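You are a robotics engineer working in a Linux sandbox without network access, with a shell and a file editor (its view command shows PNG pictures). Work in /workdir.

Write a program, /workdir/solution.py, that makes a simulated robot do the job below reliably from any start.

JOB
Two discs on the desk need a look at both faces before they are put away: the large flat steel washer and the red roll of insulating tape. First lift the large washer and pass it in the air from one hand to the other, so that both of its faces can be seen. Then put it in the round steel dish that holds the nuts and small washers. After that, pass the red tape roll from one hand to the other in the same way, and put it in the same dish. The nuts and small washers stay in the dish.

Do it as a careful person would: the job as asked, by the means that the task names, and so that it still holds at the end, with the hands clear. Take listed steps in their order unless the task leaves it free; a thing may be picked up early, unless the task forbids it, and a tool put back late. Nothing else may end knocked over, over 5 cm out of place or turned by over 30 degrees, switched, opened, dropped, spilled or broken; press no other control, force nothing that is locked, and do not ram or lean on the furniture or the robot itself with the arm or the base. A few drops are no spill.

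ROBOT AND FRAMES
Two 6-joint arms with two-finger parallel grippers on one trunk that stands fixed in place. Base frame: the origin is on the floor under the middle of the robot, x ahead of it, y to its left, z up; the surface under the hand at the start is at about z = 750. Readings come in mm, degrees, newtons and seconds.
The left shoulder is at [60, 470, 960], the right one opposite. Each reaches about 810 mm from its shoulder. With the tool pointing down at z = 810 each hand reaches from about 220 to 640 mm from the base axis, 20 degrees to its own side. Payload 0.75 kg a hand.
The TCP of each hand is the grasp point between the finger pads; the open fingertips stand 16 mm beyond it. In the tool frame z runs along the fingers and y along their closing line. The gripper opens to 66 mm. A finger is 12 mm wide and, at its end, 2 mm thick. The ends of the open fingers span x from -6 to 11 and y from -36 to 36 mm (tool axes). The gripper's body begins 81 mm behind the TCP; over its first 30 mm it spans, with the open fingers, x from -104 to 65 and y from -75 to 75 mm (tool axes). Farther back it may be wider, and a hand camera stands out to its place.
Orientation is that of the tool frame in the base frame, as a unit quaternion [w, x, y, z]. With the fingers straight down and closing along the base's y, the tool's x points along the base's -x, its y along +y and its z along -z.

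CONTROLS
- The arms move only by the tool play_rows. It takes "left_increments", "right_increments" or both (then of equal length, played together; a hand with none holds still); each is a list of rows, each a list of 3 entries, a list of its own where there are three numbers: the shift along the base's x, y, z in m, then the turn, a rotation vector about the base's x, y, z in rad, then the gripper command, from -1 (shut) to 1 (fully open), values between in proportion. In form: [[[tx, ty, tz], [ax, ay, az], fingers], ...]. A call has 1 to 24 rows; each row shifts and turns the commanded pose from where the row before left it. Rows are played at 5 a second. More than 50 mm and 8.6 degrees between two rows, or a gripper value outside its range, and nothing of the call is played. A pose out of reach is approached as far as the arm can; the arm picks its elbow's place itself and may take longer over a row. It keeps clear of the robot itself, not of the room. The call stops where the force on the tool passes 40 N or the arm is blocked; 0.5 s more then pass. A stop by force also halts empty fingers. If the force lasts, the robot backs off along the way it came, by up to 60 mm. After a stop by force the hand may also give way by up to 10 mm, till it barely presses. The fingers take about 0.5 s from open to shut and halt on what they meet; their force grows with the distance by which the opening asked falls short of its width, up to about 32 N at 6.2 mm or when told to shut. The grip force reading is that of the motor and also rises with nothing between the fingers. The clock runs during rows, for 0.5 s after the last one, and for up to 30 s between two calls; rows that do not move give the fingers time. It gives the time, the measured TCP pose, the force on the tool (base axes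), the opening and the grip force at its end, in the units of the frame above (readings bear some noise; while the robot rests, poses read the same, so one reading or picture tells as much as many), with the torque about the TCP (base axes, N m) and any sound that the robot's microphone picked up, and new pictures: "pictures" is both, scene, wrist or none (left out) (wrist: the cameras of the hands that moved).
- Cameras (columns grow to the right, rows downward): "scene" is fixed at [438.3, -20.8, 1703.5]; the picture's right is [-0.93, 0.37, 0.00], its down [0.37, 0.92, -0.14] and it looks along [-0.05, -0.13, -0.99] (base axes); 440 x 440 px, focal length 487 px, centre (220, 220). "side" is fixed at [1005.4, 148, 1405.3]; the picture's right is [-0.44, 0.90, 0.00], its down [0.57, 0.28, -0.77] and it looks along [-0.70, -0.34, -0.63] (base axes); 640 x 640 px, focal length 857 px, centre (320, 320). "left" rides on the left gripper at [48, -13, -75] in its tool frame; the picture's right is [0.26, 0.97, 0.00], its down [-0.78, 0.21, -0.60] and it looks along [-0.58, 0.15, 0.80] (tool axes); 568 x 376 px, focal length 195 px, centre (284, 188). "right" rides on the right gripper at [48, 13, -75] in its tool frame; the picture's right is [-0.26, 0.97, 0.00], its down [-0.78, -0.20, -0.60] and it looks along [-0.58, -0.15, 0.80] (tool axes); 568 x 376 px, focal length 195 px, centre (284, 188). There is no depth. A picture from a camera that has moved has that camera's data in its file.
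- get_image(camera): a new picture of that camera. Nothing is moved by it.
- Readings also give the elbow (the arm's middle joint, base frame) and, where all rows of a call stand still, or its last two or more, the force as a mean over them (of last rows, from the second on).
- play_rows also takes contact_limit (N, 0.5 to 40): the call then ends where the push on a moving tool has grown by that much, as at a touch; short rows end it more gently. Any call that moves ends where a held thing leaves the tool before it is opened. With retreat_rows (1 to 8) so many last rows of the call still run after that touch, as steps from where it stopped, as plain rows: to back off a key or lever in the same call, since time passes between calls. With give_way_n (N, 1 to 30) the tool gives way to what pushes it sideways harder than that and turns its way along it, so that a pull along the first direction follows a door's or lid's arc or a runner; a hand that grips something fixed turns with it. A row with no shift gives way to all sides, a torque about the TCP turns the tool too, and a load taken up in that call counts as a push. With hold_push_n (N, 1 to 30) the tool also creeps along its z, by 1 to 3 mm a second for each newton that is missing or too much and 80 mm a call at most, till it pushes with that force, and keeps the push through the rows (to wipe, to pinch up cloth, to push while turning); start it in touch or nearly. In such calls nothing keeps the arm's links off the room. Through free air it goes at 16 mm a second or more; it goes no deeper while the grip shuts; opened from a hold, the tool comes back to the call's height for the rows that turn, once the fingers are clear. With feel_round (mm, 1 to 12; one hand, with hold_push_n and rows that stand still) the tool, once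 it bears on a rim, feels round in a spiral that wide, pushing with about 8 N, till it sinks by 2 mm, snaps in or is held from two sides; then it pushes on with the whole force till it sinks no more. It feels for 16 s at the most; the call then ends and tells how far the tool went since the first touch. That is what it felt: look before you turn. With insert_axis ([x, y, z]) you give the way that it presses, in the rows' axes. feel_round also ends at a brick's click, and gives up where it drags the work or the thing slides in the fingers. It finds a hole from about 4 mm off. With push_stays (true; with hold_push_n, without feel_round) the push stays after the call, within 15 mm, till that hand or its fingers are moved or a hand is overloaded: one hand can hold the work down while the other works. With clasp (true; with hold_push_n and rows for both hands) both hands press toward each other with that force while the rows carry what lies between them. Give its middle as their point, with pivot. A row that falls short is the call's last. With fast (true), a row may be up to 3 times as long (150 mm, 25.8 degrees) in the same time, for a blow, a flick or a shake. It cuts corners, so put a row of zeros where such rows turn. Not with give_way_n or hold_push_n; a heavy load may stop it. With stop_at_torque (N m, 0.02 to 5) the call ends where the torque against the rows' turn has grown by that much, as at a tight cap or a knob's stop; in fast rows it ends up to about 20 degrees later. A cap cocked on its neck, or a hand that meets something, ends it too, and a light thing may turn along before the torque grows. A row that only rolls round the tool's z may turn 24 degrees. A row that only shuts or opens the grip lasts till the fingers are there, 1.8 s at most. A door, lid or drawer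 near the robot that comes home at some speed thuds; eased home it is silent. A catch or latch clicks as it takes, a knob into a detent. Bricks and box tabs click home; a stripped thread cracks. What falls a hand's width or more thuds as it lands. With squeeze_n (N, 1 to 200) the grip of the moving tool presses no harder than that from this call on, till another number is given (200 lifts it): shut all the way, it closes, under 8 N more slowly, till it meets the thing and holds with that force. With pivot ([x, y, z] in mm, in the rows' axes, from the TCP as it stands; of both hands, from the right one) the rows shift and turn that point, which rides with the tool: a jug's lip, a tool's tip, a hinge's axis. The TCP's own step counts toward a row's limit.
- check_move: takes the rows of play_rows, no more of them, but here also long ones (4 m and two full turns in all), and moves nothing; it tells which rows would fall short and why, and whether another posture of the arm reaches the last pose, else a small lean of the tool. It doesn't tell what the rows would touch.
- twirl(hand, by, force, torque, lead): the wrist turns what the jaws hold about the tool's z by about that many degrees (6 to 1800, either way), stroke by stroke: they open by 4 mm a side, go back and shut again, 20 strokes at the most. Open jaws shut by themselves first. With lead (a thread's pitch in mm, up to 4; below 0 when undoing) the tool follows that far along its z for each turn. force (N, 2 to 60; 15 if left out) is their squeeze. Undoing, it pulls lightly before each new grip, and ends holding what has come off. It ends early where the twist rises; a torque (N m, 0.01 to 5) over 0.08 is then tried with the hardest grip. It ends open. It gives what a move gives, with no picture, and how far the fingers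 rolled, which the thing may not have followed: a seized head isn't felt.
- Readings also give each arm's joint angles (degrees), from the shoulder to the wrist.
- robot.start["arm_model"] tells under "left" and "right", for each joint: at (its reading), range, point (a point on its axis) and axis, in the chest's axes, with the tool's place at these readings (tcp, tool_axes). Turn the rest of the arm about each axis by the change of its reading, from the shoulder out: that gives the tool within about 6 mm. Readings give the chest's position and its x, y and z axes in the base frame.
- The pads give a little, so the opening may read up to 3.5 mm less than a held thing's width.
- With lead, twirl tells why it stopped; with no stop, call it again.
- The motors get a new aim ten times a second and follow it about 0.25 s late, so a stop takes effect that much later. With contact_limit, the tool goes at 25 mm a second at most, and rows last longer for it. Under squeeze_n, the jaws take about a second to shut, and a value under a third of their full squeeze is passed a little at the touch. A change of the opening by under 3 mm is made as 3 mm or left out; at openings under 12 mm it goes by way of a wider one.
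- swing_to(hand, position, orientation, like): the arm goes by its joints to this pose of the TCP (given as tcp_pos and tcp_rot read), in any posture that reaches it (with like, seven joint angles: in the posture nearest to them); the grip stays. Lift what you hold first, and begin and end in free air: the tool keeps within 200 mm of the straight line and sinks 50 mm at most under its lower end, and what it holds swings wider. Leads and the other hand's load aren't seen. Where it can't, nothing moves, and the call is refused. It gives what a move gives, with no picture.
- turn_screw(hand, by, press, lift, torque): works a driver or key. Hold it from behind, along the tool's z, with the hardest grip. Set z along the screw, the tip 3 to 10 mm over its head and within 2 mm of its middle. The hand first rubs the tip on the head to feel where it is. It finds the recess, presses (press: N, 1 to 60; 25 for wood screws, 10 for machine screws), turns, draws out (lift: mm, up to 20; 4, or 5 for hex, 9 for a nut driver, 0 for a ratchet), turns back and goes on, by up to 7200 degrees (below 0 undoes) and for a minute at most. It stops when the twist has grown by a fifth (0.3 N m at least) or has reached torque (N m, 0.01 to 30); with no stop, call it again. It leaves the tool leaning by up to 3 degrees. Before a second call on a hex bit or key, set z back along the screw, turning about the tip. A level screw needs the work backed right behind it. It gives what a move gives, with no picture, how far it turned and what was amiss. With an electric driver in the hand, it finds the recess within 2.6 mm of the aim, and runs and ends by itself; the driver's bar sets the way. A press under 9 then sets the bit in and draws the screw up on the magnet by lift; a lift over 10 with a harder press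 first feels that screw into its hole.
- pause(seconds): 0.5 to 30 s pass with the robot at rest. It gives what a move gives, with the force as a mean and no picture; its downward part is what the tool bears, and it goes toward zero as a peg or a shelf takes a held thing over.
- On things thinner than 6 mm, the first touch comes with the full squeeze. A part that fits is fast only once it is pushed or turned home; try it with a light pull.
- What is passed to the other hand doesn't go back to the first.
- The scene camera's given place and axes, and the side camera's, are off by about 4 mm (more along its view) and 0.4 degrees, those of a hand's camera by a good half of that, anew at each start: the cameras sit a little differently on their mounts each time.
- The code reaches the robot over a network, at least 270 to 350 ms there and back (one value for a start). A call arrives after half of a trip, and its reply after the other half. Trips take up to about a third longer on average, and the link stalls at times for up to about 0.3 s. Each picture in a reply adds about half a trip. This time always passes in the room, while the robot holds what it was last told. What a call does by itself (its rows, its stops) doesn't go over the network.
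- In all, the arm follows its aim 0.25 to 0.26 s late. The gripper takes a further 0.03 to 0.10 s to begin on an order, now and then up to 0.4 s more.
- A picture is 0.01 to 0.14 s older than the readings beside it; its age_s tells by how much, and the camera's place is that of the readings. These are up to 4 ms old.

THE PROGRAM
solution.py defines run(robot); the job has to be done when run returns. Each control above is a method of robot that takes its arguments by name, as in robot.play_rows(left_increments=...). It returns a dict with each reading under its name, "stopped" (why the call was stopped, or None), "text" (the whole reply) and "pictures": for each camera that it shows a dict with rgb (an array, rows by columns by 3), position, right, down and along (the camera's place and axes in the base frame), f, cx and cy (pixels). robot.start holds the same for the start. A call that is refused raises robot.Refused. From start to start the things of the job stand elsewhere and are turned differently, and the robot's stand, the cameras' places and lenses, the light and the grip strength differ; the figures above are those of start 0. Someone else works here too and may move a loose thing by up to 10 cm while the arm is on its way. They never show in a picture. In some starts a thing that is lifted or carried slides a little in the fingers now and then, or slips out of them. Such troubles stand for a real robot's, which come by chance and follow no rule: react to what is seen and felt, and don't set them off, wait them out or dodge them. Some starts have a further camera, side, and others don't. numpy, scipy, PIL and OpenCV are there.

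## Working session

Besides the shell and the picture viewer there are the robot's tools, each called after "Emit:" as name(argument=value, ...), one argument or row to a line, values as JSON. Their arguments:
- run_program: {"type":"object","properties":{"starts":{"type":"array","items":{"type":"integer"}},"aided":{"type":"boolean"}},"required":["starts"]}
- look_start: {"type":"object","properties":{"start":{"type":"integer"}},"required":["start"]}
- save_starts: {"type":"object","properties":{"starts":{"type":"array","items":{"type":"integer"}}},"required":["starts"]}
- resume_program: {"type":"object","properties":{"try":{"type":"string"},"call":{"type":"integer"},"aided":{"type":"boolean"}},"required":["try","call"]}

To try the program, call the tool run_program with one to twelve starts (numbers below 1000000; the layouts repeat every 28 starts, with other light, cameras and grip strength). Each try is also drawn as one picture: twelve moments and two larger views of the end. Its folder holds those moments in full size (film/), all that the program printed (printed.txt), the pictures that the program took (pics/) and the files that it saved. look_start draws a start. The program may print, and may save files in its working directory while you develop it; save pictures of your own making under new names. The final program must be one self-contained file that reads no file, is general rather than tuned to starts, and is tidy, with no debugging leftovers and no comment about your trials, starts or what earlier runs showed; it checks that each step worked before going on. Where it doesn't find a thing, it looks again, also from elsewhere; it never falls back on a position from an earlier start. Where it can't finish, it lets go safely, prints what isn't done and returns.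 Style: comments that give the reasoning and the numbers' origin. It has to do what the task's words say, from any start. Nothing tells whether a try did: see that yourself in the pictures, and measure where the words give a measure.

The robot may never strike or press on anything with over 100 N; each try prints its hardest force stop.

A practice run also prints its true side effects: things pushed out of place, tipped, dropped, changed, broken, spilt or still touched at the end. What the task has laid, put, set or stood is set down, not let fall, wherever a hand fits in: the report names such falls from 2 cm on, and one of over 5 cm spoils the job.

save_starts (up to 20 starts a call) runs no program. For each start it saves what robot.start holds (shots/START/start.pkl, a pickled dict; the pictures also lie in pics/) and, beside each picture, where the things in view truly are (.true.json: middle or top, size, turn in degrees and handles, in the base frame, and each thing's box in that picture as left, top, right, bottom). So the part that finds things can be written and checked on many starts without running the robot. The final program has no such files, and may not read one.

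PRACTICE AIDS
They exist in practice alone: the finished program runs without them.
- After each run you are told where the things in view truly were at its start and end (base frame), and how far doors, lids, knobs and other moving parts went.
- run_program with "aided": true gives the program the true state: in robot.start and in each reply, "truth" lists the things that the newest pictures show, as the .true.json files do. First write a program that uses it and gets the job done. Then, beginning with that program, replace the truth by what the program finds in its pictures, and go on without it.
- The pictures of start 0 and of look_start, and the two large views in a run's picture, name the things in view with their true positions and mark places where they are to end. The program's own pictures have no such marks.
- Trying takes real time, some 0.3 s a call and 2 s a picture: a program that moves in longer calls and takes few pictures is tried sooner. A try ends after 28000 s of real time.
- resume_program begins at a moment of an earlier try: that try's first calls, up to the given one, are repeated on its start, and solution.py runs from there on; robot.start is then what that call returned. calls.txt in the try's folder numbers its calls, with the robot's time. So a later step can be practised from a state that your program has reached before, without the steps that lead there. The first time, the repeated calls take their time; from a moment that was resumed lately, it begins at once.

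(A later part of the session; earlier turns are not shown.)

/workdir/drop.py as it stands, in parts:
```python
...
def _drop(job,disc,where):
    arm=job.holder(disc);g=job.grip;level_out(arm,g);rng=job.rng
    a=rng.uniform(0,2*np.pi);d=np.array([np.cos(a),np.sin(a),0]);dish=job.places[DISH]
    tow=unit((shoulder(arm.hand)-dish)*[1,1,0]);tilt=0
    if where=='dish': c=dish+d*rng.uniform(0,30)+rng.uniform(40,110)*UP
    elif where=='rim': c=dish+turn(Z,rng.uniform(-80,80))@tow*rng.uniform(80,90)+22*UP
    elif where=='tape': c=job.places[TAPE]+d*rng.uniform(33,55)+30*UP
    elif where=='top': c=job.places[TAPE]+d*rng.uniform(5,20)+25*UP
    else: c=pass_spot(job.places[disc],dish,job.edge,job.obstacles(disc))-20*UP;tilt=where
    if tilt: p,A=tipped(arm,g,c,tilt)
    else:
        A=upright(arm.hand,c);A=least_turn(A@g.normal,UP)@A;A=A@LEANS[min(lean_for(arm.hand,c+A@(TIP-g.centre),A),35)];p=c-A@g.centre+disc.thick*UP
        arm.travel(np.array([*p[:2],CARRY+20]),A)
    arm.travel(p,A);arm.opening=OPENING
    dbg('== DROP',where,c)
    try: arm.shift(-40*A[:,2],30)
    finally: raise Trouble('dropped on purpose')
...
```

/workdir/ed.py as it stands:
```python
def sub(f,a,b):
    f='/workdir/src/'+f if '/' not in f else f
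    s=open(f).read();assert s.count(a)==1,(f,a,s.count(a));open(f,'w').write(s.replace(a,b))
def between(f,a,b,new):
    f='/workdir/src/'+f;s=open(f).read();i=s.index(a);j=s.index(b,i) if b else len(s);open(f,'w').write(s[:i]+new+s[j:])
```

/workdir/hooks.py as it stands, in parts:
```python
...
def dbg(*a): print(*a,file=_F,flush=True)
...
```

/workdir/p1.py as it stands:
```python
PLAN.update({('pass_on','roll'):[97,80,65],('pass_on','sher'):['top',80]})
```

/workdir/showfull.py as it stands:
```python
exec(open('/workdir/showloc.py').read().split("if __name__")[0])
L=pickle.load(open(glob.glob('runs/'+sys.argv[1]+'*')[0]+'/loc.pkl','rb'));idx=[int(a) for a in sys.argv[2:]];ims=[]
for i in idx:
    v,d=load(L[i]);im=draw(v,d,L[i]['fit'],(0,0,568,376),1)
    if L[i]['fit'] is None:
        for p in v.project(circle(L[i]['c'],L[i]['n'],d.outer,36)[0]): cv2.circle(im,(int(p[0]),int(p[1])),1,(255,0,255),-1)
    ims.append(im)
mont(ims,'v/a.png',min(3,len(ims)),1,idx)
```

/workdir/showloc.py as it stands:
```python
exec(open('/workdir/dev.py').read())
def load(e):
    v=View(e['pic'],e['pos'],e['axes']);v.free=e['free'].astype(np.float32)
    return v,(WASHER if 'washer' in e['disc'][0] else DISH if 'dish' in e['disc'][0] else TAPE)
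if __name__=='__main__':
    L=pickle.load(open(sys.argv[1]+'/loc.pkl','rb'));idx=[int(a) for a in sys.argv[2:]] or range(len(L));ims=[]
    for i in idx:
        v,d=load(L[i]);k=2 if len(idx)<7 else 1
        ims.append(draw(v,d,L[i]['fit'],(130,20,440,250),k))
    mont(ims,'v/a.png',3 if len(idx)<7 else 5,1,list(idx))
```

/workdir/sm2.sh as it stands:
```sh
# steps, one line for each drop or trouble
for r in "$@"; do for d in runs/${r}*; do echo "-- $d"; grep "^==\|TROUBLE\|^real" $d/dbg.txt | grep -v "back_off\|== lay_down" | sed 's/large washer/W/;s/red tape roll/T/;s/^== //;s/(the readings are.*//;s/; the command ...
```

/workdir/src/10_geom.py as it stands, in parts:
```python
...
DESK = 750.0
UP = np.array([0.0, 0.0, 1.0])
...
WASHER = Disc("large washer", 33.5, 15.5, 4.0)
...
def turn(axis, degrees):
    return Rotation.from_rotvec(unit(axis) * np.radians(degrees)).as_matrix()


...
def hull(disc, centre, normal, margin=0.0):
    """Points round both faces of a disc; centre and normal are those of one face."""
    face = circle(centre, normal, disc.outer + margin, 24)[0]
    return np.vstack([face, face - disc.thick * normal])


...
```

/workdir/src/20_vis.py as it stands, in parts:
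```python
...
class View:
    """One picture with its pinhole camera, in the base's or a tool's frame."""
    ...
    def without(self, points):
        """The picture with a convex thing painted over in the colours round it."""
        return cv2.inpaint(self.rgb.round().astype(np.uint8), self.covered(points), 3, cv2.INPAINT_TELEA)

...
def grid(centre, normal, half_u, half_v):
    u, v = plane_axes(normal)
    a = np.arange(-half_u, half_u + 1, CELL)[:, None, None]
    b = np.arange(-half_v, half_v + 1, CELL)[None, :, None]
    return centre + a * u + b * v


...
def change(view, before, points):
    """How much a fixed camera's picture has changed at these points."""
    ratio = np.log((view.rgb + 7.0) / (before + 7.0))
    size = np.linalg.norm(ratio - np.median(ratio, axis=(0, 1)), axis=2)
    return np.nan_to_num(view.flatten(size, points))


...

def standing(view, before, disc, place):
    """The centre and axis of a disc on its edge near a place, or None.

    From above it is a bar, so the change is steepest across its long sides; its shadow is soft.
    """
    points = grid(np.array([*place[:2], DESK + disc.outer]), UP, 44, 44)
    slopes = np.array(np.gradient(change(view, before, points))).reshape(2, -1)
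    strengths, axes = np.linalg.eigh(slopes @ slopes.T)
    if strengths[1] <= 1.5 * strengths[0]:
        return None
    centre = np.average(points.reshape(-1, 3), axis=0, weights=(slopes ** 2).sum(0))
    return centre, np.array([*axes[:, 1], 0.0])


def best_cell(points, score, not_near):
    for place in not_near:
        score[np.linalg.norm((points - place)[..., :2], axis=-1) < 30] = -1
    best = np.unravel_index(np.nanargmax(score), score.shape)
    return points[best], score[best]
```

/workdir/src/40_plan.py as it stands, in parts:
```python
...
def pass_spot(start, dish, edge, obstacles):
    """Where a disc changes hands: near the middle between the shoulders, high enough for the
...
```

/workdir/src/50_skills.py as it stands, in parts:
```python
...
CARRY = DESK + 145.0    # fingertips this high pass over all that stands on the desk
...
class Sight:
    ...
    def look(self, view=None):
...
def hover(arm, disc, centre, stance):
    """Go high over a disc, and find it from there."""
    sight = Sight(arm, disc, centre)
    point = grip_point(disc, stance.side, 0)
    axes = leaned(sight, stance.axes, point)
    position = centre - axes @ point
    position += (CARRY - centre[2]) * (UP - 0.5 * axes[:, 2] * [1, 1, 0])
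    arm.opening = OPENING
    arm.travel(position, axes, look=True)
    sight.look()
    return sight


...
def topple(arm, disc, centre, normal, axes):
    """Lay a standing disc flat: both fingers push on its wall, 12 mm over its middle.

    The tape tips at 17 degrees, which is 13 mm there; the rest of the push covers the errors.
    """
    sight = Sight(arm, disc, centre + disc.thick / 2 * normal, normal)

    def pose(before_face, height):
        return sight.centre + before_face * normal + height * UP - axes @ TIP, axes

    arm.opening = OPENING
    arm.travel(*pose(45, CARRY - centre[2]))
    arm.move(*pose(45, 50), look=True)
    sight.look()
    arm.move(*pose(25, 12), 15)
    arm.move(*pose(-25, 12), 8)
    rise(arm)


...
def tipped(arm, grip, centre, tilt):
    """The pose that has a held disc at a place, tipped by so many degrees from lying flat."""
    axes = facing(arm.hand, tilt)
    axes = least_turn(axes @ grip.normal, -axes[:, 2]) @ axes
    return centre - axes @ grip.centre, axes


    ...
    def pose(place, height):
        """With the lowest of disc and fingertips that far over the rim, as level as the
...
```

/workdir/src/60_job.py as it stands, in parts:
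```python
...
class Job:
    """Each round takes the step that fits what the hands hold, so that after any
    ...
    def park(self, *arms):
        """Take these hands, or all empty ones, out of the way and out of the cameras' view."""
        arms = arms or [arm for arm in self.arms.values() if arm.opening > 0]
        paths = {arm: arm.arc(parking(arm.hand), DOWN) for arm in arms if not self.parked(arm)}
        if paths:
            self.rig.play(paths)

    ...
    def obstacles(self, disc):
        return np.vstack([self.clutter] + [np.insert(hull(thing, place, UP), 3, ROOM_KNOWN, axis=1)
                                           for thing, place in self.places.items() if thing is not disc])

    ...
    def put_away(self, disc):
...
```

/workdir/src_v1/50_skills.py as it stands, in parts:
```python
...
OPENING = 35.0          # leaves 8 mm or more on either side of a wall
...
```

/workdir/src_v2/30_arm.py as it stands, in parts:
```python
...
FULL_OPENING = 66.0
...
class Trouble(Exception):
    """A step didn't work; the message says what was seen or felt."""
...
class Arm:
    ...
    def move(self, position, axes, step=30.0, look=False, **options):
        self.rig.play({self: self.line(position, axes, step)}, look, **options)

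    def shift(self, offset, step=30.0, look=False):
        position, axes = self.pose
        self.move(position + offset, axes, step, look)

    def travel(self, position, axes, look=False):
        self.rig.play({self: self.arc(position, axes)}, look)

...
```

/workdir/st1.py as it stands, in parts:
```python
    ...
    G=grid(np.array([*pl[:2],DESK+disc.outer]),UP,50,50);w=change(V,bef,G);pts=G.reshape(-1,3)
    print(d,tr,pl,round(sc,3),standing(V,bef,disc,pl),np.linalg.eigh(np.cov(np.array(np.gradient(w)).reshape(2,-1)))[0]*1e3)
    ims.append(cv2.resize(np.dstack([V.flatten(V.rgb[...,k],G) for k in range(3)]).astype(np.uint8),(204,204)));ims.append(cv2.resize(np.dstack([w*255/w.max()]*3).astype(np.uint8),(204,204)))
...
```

View /workdir/v/a.png

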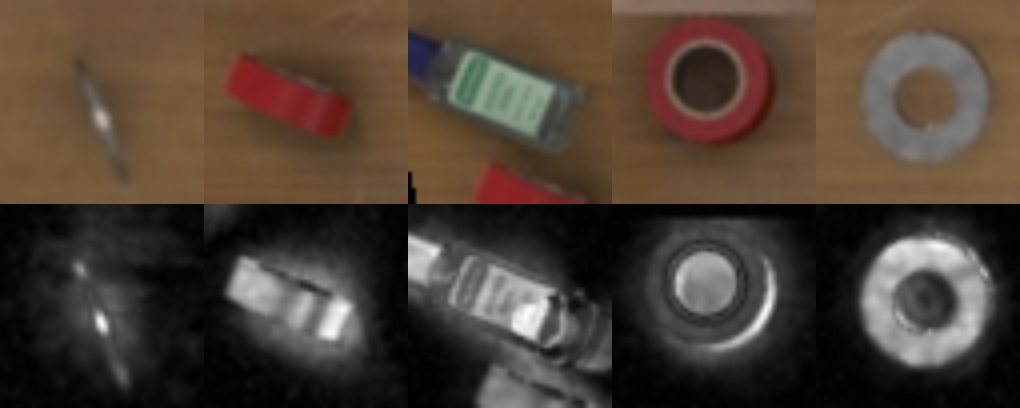

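```bash
cd /workdir && python3 - <<'E'
from ed import *
between('20_vis.py','def standing(','def best_cell(','''def standing(view, before, disc, place):
    """The centre and axis of a disc on its edge near a place, or None.

    From above it is a bar that has changed more than the shadow on both its sides.
    """
    points = grid(np.array([*place[:2], DESK + disc.outer]), UP, 70, 70)
    flat = change(view, before, points)
    offsets = grid(np.zeros(3), UP, 40, 40)
    best, found = 0.05, None
    for yaw in range(0, 180, 5):
        axis = turn(Z, yaw) @ X
        across = offsets @ axis / (disc.thick / 2 + 2)
        along = abs(offsets @ np.cross(UP, axis)) < disc.outer - 3
        bar, left, right = (cv2.filter2D(flat, -1, strip / strip.sum())[20:-20, 20:-20]
                            for strip in (along & (abs(across - k) < 1) for k in (0, -2, 2)))
        centre, score = best_cell(points[20:-20, 20:-20], bar - np.maximum(left, right), ())
        if score > best:
            best, found = score, (centre, axis)
    return found


''')
sub('50_skills.py','''    arm.travel(*pose(45, CARRY - centre[2]))
    arm.move(*pose(45, 50), look=True)
    sight.look()
    arm.move(*pose(25, 12), 15)
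''','''    arm.travel(*pose(80, CARRY - centre[2]), look=True)
    sight.look()
    arm.move(*pose(35, 12), 20)
''')
E
sed -i 's/^        if score > best:\n            best, found/X/' src/20_vis.py; python3 - <<'E'
s=open('/workdir/st1.py').read()
s=s.replace("ims=[]\n","ims=[]\n_b=best_cell;SC=[]\ndef best_cell(*a):\n    r=_b(*a);SC.append(r[1]);return r\n").replace("standing(V,bef,disc,pl),","(SC.clear(),standing(V,bef,disc,pl))[1],max(SC),").replace(",np.linalg.eigh(np.cov(np.array(np.gradient(w)).reshape(2,-1)))[0]*1e3","")
open('/workdir/st1.py','w').write(s)
E
python3 st1.py 2>&1 | grep -v "Warn\|ims.app"
cat > e4.py <<'E'


import pickle, json
from PIL import Image
def _pic(f):
    j=json.load(open(f+'.json'));j['rgb']=np.array(Image.open(f+'.png').convert('RGB'));return j
def _resumed(robot):
    class F: pass
    f=F();D='/workdir/runs/028_start135/pics/'
    f.start=pickle.load(open('/workdir/shots/135/start.pkl','rb'))
    job=Job(f);job.rig.robot=robot;job.rig.reply=robot.start
    job.arms['left'].opening=35
    b=job.begin
    def begin():
        b();job.giver=job.arms['left'];job.taker=job.arms['right'];job.flat=False
        job.before=View(_pic(D+'002_scene')).without(hull(WASHER,np.array([316,104,754.]),UP,12))
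    job.begin=begin
    print(job.put_away(WASHER));job.park()
run=_resumed
E
cat >> hooks.py <<'E'
_sg=standing
def standing(*a):
    r=_sg(*a);dbg('== standing',*( (r[0],r[1]*100) if r else (None,)));return r
_tp=topple
def topple(arm,disc,c,n,A):
    dbg('== topple',arm.hand,n*100);return _tp(arm,disc,c,n,A)
E
bash mk.sh e4.py
```

```text
028_start135 (364, 83) [350.  86. 769.] 0.158 (array([356. ,  86. , 783.5]), array([-0.34,  0.94,  0.  ])) 0.12905377
024_start128 (446, -271) [ 454. -250.  784.] 0.284 (array([ 450., -260.,  781.]), array([-0.94,  0.34,  0.  ])) 0.4930542
024_start128 (417, -335) [ 368. -344.  784.] 0.29 (array([ 352., -374.,  781.]), array([-0.91,  0.42,  0.  ])) 0.6131426
024_start128 (278, -276) [ 294. -262.  784.] 0.297 (array([ 274., -274.,  781.]), array([-0.71,  0.71,  0.  ])) 0.34994408
027_start170 (435, -209) [ 434. -210.  769.] 0.257 (array([ 410. , -212. ,  783.5]), array([1., 0., 0.])) 0.1274603
```

Emit:
save_starts(
  starts=[135],
)

```text
shots/135: start.pkl, pics/000_scene.true.json, pics/000_right.true.json, pics/000_left.true.json, pics/000_side.true.json
```

Emit:
resume_program(
  try="runs/028_start135",
  call=14,
  aided=true,
)

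```text
start 135: the program ran to its end; ended at 234 s after 74 calls; force stops 0; side effects: none; picture: runs/030_start135/film.png
truly, at the start (base frame, mm): large steel washer middle [318.0, 100.0, 752.0], turned 37.0 degrees; steel parts dish middle [512.0, -20.0, 771.0], turned -63.0 degrees; insulating tape middle [269.0, -174.0, 759.0], turned 10.0 degrees; washer middle [483.0, -12.0, 765.0], turned -63.0 degrees; nut middle [519.0, 11.0, 768.0], turned -53.0 degrees; washer middle [500.0, -44.0, 765.0], turned -63.0 degrees; nut middle [539.0, -6.0, 768.0], turned -23.0 degrees; nut middle [540.0, -35.0, 768.0], turned -63.0 degrees; blue press top middle [272.0, -343.0, 850.0], turned to 0.0 degrees (shut 0.0, open 20.0); gel bottle cap middle [272.0, -343.0, 836.0], turned 154.0 degrees; rechargeable battery middle [537.0, 329.0, 778.0], turned 95.0 degrees; rechargeable battery middle [573.0, 329.0, 778.0], turned -16.0 degrees; rechargeable battery middle [537.0, 365.0, 778.0], turned 58.0 degrees; hand gel bottle middle [272.0, -343.0, 794.0], turned 154.0 degrees; battery rack middle [555.0, 365.0, 761.0], turned -90.0 degrees; rechargeable battery middle [573.0, 365.0, 778.0], turned -53.0 degrees
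truly, at the end (base frame, mm): large steel washer middle [493.0, -23.0, 769.0], turned -135.0 degrees; steel parts dish middle [512.0, -20.0, 771.0], turned -63.0 degrees; insulating tape middle [269.0, -174.0, 759.0], turned 10.0 degrees; blue press top middle [272.0, -343.0, 850.0], turned to 0.0 degrees (shut 0.0, open 20.0); gel bottle cap middle [272.0, -343.0, 836.0], turned 154.0 degrees; hand gel bottle middle [272.0, -343.0, 794.0], turned 154.0 degrees; parts scale middle [430.0, -705.0, 759.0], turned -90.0 degrees; circuit board middle [555.0, 545.0, 757.0], turned -90.0 degrees; parts scale tare button middle [344.0, -760.0, 769.0], slid to -0.0 (shut 0.0, open 2.0); rechargeable battery middle [537.0, 401.0, 778.0], turned 21.0 degrees; rechargeable battery middle [537.0, 365.0, 778.0], turned 58.0 degrees; rechargeable battery middle [573.0, 401.0, 778.0], turned -90.0 degrees; rechargeable battery middle [537.0, 329.0, 778.0], turned 95.0 degrees; soldering iron middle [580.0, 713.0, 795.0], turned -155.0 degrees; rechargeable battery middle [573.0, 365.0, 778.0], turned -53.0 degrees; battery rack middle [555.0, 365.0, 761.0], turned -90.0 degrees
truly, parts that move: blue press top turns from 0 (shut) to 20 (open) degrees: 0 at the start, 0 to 0 on the way, 0 at the end; parts scale tare button slides from 0 (shut) to 2 (open) mm: -0 at the start, -0 to -0 on the way, -0 at the end; test button slides from 0 (shut) to 2 (open) mm: -0 at the start, -0 to -0 on the way, -0 at the end
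With the large washer: stopped in row 6 (left hand): the held thing left the tool; the commanded pose is now the measured one.
With the large washer: stopped in row 4 (left hand): the held thing left the tool; the commanded pose is now the measured one.
True
```

```bash
cd /workdir && bash sm2.sh 030; grep -A8 "== standing" runs/030_start135/dbg.txt | sed 's/  */ /g' | cut -c1-150; n=$(grep -A4 "== topple" runs/030_start135/dbg.txt | grep "  loc" | head -1 | awk '{print $2}'); python3 showfull.py 030 $n
```

```text
-- runs/030_start135
fetch W t35;truth [364, 83, 784] tilt 90 dish [510 -16];fallen 0 [352 86 754] -> None 6s;standing [354 86 783] [-34 94 0 ];topple left [-34 94 0 ];fetch W t65;truth [372, 48, 752] tilt 0 dish [510 -16];fallen 3 [368 50 754] -> [373 47 753] [-0 1] tilt 2 1 0s
 !! stopped in row 6 (left hand): the held thing left the tool;fetch W t108;truth [381, 45, 752] tilt 0 dish [510 -16];fallen 9 [378 46 754] -> [382 44 754] [-0 0] tilt 1 1 0s
 !! stopped in row 4 (left hand): the held thing left the tool;fetch W t147;truth [401, 59, 752] tilt 0 dish [510 -16];fallen 15 [398 62 754] -> [401 58 753] [-0 1] tilt 2 1 0s;pass_on W t177;stow W t205;indish True;real 215;
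== standing [354. 86. 783.5] [-34.2 94. 0. ]
== topple left [-34.2 94. 0. ]
 tr l t58 [327.2 159.8 911. ] err [-0.1 0.4 -5.2] [-0. 0.7 0.4] F [-7 10 0] w 35.0 q [ 49 16 99 1 65 -21] tilt 1
 loc 2 washer guess [-77.4 0.9 122. ] [57.3 0.4] fit [-83.9 8.9 119.4] [57.3 -0.2] 0.99 132
 at [363.1 84.5 786. ] [-20.1 53.6]
 mo l t60 [352.3 114.1 814. ] err [-0.3 4.1 -1. ] [ 0.2 -0.3 0. ] F [-8 11 3] w 35.0 q [ 50 32 92 0 56 -19] tilt 0
 mo l t63 [372.9 57.7 814. ] err [-0.9 -0.4 -2. ] [ 0.1 0.1 -0. ] F [-12 16 2] w 35.0 q [ 53 43 73 0 65 -17] tilt 0
 mo l t65 [372. 57.3 911. ] err [-0.2 -1. -4.5] [0.3 0.5 0. ] F [ 0 0 -8] w 35.0 q [ 53 36 65 0 79 -17] tilt 1
== fetch large washer t65
```

View /workdir/v/a.png

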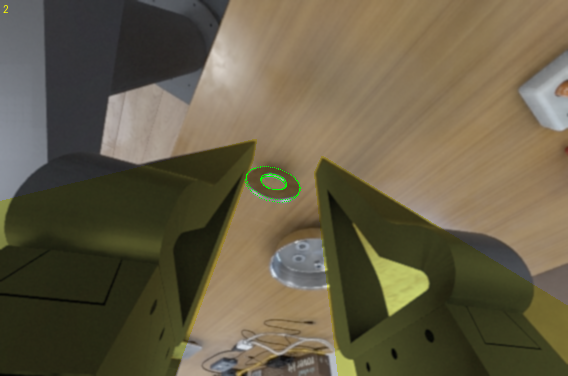

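```bash
cd /workdir && python3 - <<'E'
from ed import *
sub('50_skills.py','''    arm.opening = OPENING
    arm.travel(*pose(80, CARRY - centre[2]), look=True)
    sight.look()
''','''    arm.opening = FULL_OPENING      # for a free view between the fingers
    arm.travel(*pose(80, CARRY - centre[2]), look=True)
    sight.look()
    arm.opening = OPENING
''')
sub('/workdir/drop.py','''    if where=='dish':''','''    if where=='edge':
        c=pass_spot(job.places[disc],dish,job.edge,job.obstacles(disc))+[0,60,0];p,A=tipped(arm,g,c,88);arm.travel(p,A)
        T=turn(Z,rng.uniform(0,50));p=c+T@(p-c);A=T@A;p[2]=DESK+90;arm.move(p,A,20);arm.opening=OPENING;dbg('== DROP',where,c)
        try: arm.shift(-50*A[:,2],45)
        finally: raise Trouble('dropped on purpose')
    if where=='dish':''')
E
echo "PLAN.update({('pass_on','roll'):['edge','edge'],('pass_on','sher'):['edge']})" > p1.py; bash mk.sh drop.py p1.py
```

```text
(no output)
```

Emit:
run_program(
  starts=[146,148,133,143],
  aided=true,
)

```text
start 146: the program ran to its end; ended at 171 s after 63 calls; force stops 0; side effects: none; picture: runs/031_start146/film.png
truly, at the start (base frame, mm): large steel washer middle [468.0, 169.0, 752.0], turned -48.0 degrees; steel parts dish middle [577.0, -64.0, 771.0], turned -129.0 degrees; insulating tape middle [330.0, -92.0, 759.0], turned 138.0 degrees; blue press top middle [400.0, -343.0, 850.0], turned to 0.0 degrees (shut 0.0, open 20.0); gel bottle cap middle [400.0, -343.0, 836.0], turned 154.0 degrees; hand gel bottle middle [400.0, -343.0, 794.0], turned 154.0 degrees; washer middle [550.0, -63.0, 765.0], turned -129.0 degrees; nut middle [575.0, -96.0, 768.0], turned -129.0 degrees; washer middle [572.0, -35.0, 765.0], turned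 -129.0 degrees; nut middle [600.0, -83.0, 768.0], turned -89.0 degrees; nut middle [608.0, -57.0, 768.0], turned -119.0 degrees; rechargeable battery middle [587.0, 329.0, 778.0], turned 95.0 degrees; rechargeable battery middle [587.0, 365.0, 778.0], turned 58.0 degrees
truly, at the end (base frame, mm): steel parts dish middle [577.0, -64.0, 771.0], turned -129.0 degrees; insulating tape middle [330.0, -92.0, 759.0], turned 138.0 degrees; blue press top middle [400.0, -343.0, 850.0], turned to 0.0 degrees (shut 0.0, open 20.0); gel bottle cap middle [400.0, -343.0, 836.0], turned 154.0 degrees; hand gel bottle middle [400.0, -343.0, 794.0], turned 154.0 degrees; parts scale tare button middle [394.0, -760.0, 769.0], slid to -0.0 (shut 0.0, open 2.0); parts scale middle [480.0, -705.0, 759.0], turned -90.0 degrees; circuit board middle [605.0, 545.0, 757.0], turned -90.0 degrees; rechargeable battery middle [587.0, 401.0, 778.0], turned 21.0 degrees; rechargeable battery middle [587.0, 365.0, 778.0], turned 58.0 degrees; rechargeable battery middle [623.0, 401.0, 778.0], turned -90.0 degrees; rechargeable battery middle [587.0, 329.0, 778.0], turned 95.0 degrees; battery rack middle [605.0, 365.0, 761.0], turned -90.0 degrees; rechargeable battery middle [623.0, 365.0, 778.0], turned -53.0 degrees; iron rest middle [630.0, 703.0, 780.0], turned -90.0 degrees; rechargeable battery middle [623.0, 329.0, 778.0], turned -16.0 degrees
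truly, parts that move: blue press top turns from 0 (shut) to 20 (open) degrees: 0 at the start, 0 to 0 on the way, 0 at the end; parts scale tare button slides from 0 (shut) to 2 (open) mm: -0 at the start, -0 to -0 on the way, -0 at the end; test button slides from 0 (shut) to 2 (open) mm: -0 at the start, -0 to -0 on the way, -0 at the end; front thumb screw turns from 0 (shut) to 720 (open) degrees: 0 at the start, 0 to 0 on the way, 0 at the end
With the large washer: dropped on purpose.
With the large washer: a closer look doesn't find the large washer.
With the large washer: no camera finds the large washer.
With the large washer: a closer look doesn't find the large washer.
With the large washer: no camera finds the large washer.
The large washer is NOT put away.
The red tape roll is NOT put away.

start 148: the program ran to its end; ended at 194 s after 63 calls; force stops 0; side effects: big washer on the floor; picture: runs/031_start148/film.png
truly, at the start (base frame, mm): large steel washer middle [409.0, 93.0, 752.0], turned -94.0 degrees; steel parts dish middle [626.0, -42.0, 771.0], turned -58.0 degrees; insulating tape middle [398.0, -92.0, 759.0], turned -45.0 degrees; blue press top middle [481.0, -375.0, 850.0], turned to 0.0 degrees (shut 0.0, open 20.0); gel bottle cap middle [481.0, -375.0, 836.0], turned 154.0 degrees; hand gel bottle middle [481.0, -375.0, 794.0], turned 154.0 degrees; washer middle [597.0, -37.0, 765.0], turned -58.0 degrees; washer middle [616.0, -67.0, 765.0], turned -58.0 degrees; nut middle [655.0, -54.0, 768.0], turned -58.0 degrees; nut middle [629.0, -10.0, 768.0], turned -48.0 degrees; nut middle [651.0, -26.0, 768.0], turned -18.0 degrees
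truly, at the end (base frame, mm): large steel washer middle [300.0, 31.0, 2.0], turned -83.0 degrees; steel parts dish middle [626.0, -42.0, 771.0], turned -58.0 degrees; insulating tape middle [398.0, -92.0, 759.0], turned -45.0 degrees; blue press top middle [481.0, -375.0, 850.0], turned to 0.0 degrees (shut 0.0, open 20.0); gel bottle cap middle [481.0, -375.0, 836.0], turned 154.0 degrees; hand gel bottle middle [481.0, -375.0, 794.0], turned 154.0 degrees; parts scale tare button middle [444.0, -710.0, 769.0], slid to -0.0 (shut 0.0, open 2.0); parts scale middle [530.0, -655.0, 759.0], turned -90.0 degrees; rechargeable battery middle [637.0, 451.0, 778.0], turned 21.0 degrees; rechargeable battery middle [637.0, 415.0, 778.0], turned 58.0 degrees; circuit board middle [655.0, 595.0, 757.0], turned -90.0 degrees; rechargeable battery middle [637.0, 379.0, 778.0], turned 95.0 degrees; rechargeable battery middle [673.0, 451.0, 778.0], turned -90.0 degrees; battery rack middle [655.0, 415.0, 761.0], turned -90.0 degrees; rechargeable battery middle [673.0, 415.0, 778.0], turned -53.0 degrees
truly, parts that move: blue press top turns from 0 (shut) to 20 (open) degrees: 0 at the start, 0 to 0 on the way, 0 at the end; parts scale tare button slides from 0 (shut) to 2 (open) mm: -0 at the start, -0 to -0 on the way, -0 at the end
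With the large washer: dropped on purpose.
With the large washer: no hand gets at what may be the large washer, standing on its edge.
With the large washer: no camera finds the large washer.
With the large washer: no hand gets at what may be the large washer, standing on its edge.
With the large washer: no camera finds the large washer.
The large washer is NOT put away.
The red tape roll is NOT put away.

start 133: the program ran to its end; ended at 103 s after 37 calls; force stops 0; side effects: big washer on the floor; picture: runs/031_start133/film.png
truly, at the start (base frame, mm): large steel washer middle [430.0, 10.0, 752.0], turned -5.0 degrees; steel parts dish middle [635.0, -55.0, 771.0], turned 170.0 degrees; insulating tape middle [407.0, -98.0, 759.0], turned -25.0 degrees; blue press top middle [481.0, -268.0, 850.0], turned to 0.0 degrees (shut 0.0, open 20.0); gel bottle cap middle [481.0, -268.0, 836.0], turned 154.0 degrees; hand gel bottle middle [481.0, -268.0, 794.0], turned 154.0 degrees; nut middle [606.0, -69.0, 768.0], turned 170.0 degrees; nut middle [630.0, -85.0, 768.0], turned -150.0 degrees; washer middle [623.0, -31.0, 765.0], turned 170.0 degrees; nut middle [656.0, -79.0, 768.0], turned -180.0 degrees; washer middle [658.0, -37.0, 765.0], turned 170.0 degrees
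truly, at the end (base frame, mm): steel parts dish middle [635.0, -55.0, 771.0], turned 170.0 degrees; insulating tape middle [407.0, -98.0, 759.0], turned -25.0 degrees; blue press top middle [481.0, -268.0, 850.0], turned to 0.0 degrees (shut 0.0, open 20.0); gel bottle cap middle [481.0, -268.0, 836.0], turned 154.0 degrees; parts scale middle [530.0, -705.0, 759.0], turned -90.0 degrees; hand gel bottle middle [481.0, -268.0, 794.0], turned 154.0 degrees; rechargeable battery middle [637.0, 401.0, 778.0], turned 21.0 degrees; circuit board middle [655.0, 545.0, 757.0], turned -90.0 degrees; rechargeable battery middle [637.0, 365.0, 778.0], turned 58.0 degrees; rechargeable battery middle [673.0, 401.0, 778.0], turned -90.0 degrees; rechargeable battery middle [637.0, 329.0, 778.0], turned 95.0 degrees
truly, parts that move: blue press top turns from 0 (shut) to 20 (open) degrees: 0 at the start, 0 to 0 on the way, 0 at the end; parts scale tare button slides from 0 (shut) to 2 (open) mm: -0 at the start, -0 to -0 on the way, -0 at the end; test button slides from 0 (shut) to 2 (open) mm: -0 at the start, -0 to -0 on the way, -0 at the end
With the large washer: dropped on purpose.
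With the large washer: no camera finds the large washer.
With the large washer: no camera finds the large washer.
The large washer is NOT put away.
The red tape roll is NOT put away.

start 143: the program ran to its end; ended at 279 s after 90 calls; force stops 0; side effects: big washer on the floor; picture: runs/031_start143/film.png
truly, at the start (base frame, mm): large steel washer middle [342.0, 10.0, 752.0], turned -118.0 degrees; steel parts dish middle [574.0, -69.0, 771.0], turned -104.0 degrees; insulating tape middle [392.0, -185.0, 759.0], turned -77.0 degrees; blue press top middle [369.0, -293.0, 850.0], turned to 0.0 degrees (shut 0.0, open 20.0); gel bottle cap middle [369.0, -293.0, 836.0], turned 154.0 degrees; hand gel bottle middle [369.0, -293.0, 794.0], turned 154.0 degrees; washer middle [557.0, -45.0, 765.0], turned -104.0 degrees; washer middle [549.0, -79.0, 765.0], turned -104.0 degrees; nut middle [599.0, -50.0, 768.0], turned -94.0 degrees; nut middle [585.0, -99.0, 768.0], turned -104.0 degrees; nut middle [603.0, -76.0, 768.0], turned -64.0 degrees
truly, at the end (base frame, mm): large steel washer middle [285.0, 62.0, 2.0], turned 19.0 degrees; steel parts dish middle [574.0, -69.0, 771.0], turned -104.0 degrees; insulating tape middle [392.0, -185.0, 759.0], turned -77.0 degrees; blue press top middle [369.0, -293.0, 850.0], turned to 0.0 degrees (shut 0.0, open 20.0); gel bottle cap middle [369.0, -293.0, 836.0], turned 154.0 degrees; parts scale tare button middle [394.0, -710.0, 769.0], slid to -0.0 (shut 0.0, open 2.0); parts scale middle [480.0, -655.0, 759.0], turned -90.0 degrees; hand gel bottle middle [369.0, -293.0, 794.0], turned 154.0 degrees; rechargeable battery middle [587.0, 451.0, 778.0], turned 21.0 degrees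; circuit board middle [605.0, 595.0, 757.0], turned -90.0 degrees; battery rack middle [605.0, 415.0, 761.0], turned -90.0 degrees; rechargeable battery middle [623.0, 379.0, 778.0], turned -16.0 degrees; motor test rig lid middle [561.0, -850.0, 807.0], turned to -0.0 degrees (shut 0.0, open 125.0); soldering iron middle [630.0, 763.0, 795.0], turned -155.0 degrees
truly, parts that move: blue press top turns from 0 (shut) to 20 (open) degrees: 0 at the start, 0 to 0 on the way, 0 at the end; parts scale tare button slides from 0 (shut) to 2 (open) mm: -0 at the start, -0 to -0 on the way, -0 at the end; motor test rig lid turns from 0 (shut) to 125 (open) degrees: -0 at the start, -0 to -0 on the way, -0 at the end; test button slides from 0 (shut) to 2 (open) mm: -0 at the start, -0 to -0 on the way, -0 at the end; battery tester lid turns from 0 (shut) to 125 (open) degrees: -0 at the start, -0 to -0 on the way, -0 at the end
With the large washer: dropped on purpose.
With the large washer: the left hand's camera doesn't find the large washer.
With the large washer: the left hand's camera doesn't find the large washer.
With the large washer: the left hand's camera doesn't find the large washer.
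With the large washer: no hand gets at the large washer as it lies.
With the large washer: no hand gets at the large washer as it lies.
The large washer is NOT put away.
The red tape roll is NOT put away.
```

```bash
cd /workdir && ls && cat fin.sh mk.sh sm2.sh && wc -l src/*.py
```

```text
audit.py
base.py
chk.py
chk2.py
chk3.py
chk4.py
chk5.py
corners.npy
dev.py
devrig.py
df.py
drop.py
e1.py
e2.py
e3.py
e4.py
ed.py
fin.sh
hooks.py
inj.py
kin.py
lay.py
mk.sh
mont.py
p1.py
pics
reloc.py
runs
shots
showfull.py
showloc.py
sm.sh
sm2.sh
solution.py
src
src_v1
src_v2
st.py
st1.py
start0
t.py
t1.py
t2.py
t3.py
v
vis1.py
cd /workdir; cat src/*.py > solution.py; python3 - <<'P'
import ast,re,collections
s=open('solution.py').read();t=ast.parse(s)
defs=set()
for n in ast.walk(t):
    if isinstance(n,(ast.FunctionDef,ast.ClassDef)): defs.add(n.name)
    if isinstance(n,ast.Name) and isinstance(n.ctx,ast.Store): defs.add(n.id)
    if isinstance(n,ast.Attribute) and isinstance(n.ctx,ast.Store): defs.add(n.attr)
    if isinstance(n,ast.alias): defs.add(n.asname or n.name)
used={n.id for n in ast.walk(t) if isinstance(n,ast.Name) and isinstance(n.ctx,ast.Load)}|{n.attr for n in ast.walk(t) if isinstance(n,ast.Attribute) and isinstance(n.ctx,ast.Load)}
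print('unused',sorted(defs-used))
for f in ast.walk(t):
    if isinstance(f,ast.FunctionDef):
        L={n.id for n in ast.walk(f) if isinstance(n,ast.Name) and isinstance(n.ctx,ast.Load)}
        S={n.id for n in ast.walk(f) if isinstance(n,ast.Name) and isinstance(n.ctx,ast.Store)}|{a.arg for a in f.args.args}
        if S-L-{'_','self'}: print(f.name,S-L)
import builtins
glob={n.id for n in ast.walk(t) if isinstance(n,ast.Name) and isinstance(n.ctx,ast.Load)}-defs-{a.arg for a in ast.walk(t) if isinstance(a,ast.arg)}-set(dir(builtins))-{h.name for h in ast.walk(t) if isinstance(h,ast.ExceptHandler)}
print('undefined',glob,'lines',s.count('\n'),'longest',max(map(len,s.split('\n'))))
P
cd /workdir; cat src/*.py $@ hooks.py > solution.py; python3 -c "compile(open('solution.py').read(),'s','exec')"
# steps, one line for each drop or trouble
for r in "$@"; do for d in runs/${r}*; do echo "-- $d"; grep "^==\|TROUBLE\|^real" $d/dbg.txt | grep -v "back_off\|== lay_down" | sed 's/large washer/W/;s/red tape roll/T/;s/^== //;s/(the readings are.*//;s/; the commanded.*//;s/  */ /g;s/\[ /[/g;s/\.[0-9]\b//g;s/\. / /g;s/\.\]/]/g;s/!! TROUBLE/!!/;s/ | $//' | cut -c1-130 | tr '\n' ';' | sed 's/;DROP/\n DROP/g;s/;!!/\n !!/g'; echo; done; done
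   14 src/00_head.py
   70 src/10_geom.py
  154 src/20_vis.py
  221 src/25_hand.py
  208 src/30_arm.py
  281 src/40_plan.py
  369 src/50_skills.py
  307 src/60_job.py
 1624 total
```

```bash
cd /workdir && bash sm2.sh 031 | cut -c1-220 | head -120
```

```text
-- runs/031_start133
fetch W t0;pass_on W t24
 DROP edge [480 60 985]
 !! dropped on purpose;fetch W t45;truth [830, 28, 34] tilt 85 dish [626 -44]
 !! no camera finds the W;fetch W t74
 !! no camera finds the W;let_go W t103;real 107;
-- runs/031_start143
fetch W t0;pass_on W t24
 DROP edge [430 60 985]
 !! dropped on purpose;fetch W t45;truth [285, 62, 2] tilt 0 dish [558 -64];fallen 5 [324 10 754] -> None 3s;standing [316 16 783] [0 100 0];topple left [0 100 0]
 !! the left hand's camera doesn't find the W;fetch W t74;truth [285, 62, 2] tilt 0 dish [558 -64];fallen 9 [296 22 754] -> None 7s;standing [316 16 783] [0 100 0];topple left [0 100 0]
 !! the left hand's camera doesn't find the W;fetch W t132;fallen 13 [320 40 754] -> None 5s;standing [316 16 783] [0 100 0];topple left [0 100 0]
 !! the left hand's camera doesn't find the W;fetch W t188;fallen 17 [300 -8 754] -> [4700 4452 -11325] [53 1] tilt 68 0.91 7s;stance l cost 142236 side 1 z [-22 -4 ] y [0 10 -0] lean 45;stance r cost 142233 side -1 z [-
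 !! no hand gets at the W as it lies;fetch W t233;fallen 19 [300 -8 754] -> [1292 977 -1905] [53 -2 ] tilt 69 0.88 7s;stance l cost 29451 side -1 z [-23 0 ] y [0 10 -0] lean 45;stance r cost 29449 side -1 z [-23 4] y [0 
 !! no hand gets at the W as it lies;let_go W t279;real 302;
-- runs/031_start146
fetch W t0;pass_on W t23
 DROP edge [450 60 985]
 !! dropped on purpose;fetch W t42;truth [193, 18, 48] tilt 0 dish [582 -68];fallen 5 [448 -466 754] -> None 2s;standing None
 !! a closer look doesn't find the W;fetch W t79
 !! no camera finds the W;fetch W t106;fallen 7 [448 -470 754] -> None 2s;standing None
 !! a closer look doesn't find the W;fetch W t143
 !! no camera finds the W;let_go W t171;real 206;
-- runs/031_start148
fetch W t0;pass_on W t24
 DROP edge [480 60 985]
 !! dropped on purpose;fetch W t43;truth [300, 31, 2] tilt 180 dish [624 -42];fallen 5 [300 2 754] -> None 8s;standing [286 -16 783] [-42 90 0 ]
 !! no hand gets at what may be the W, standing on its edge;fetch W t90;truth [300, 31, 2] tilt 180 dish [624 -42]
 !! no camera finds the W;fetch W t118;truth [300, 31, 2] tilt 180 dish [624 -42];fallen 7 [298 4 754] -> None 7s;standing [322 2 783] [-42 90 0 ]
 !! no hand gets at what may be the W, standing on its edge;fetch W t165;truth [300, 31, 2] tilt 180 dish [624 -42]
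 !! no camera finds the W;let_go W t194;real 201;
```

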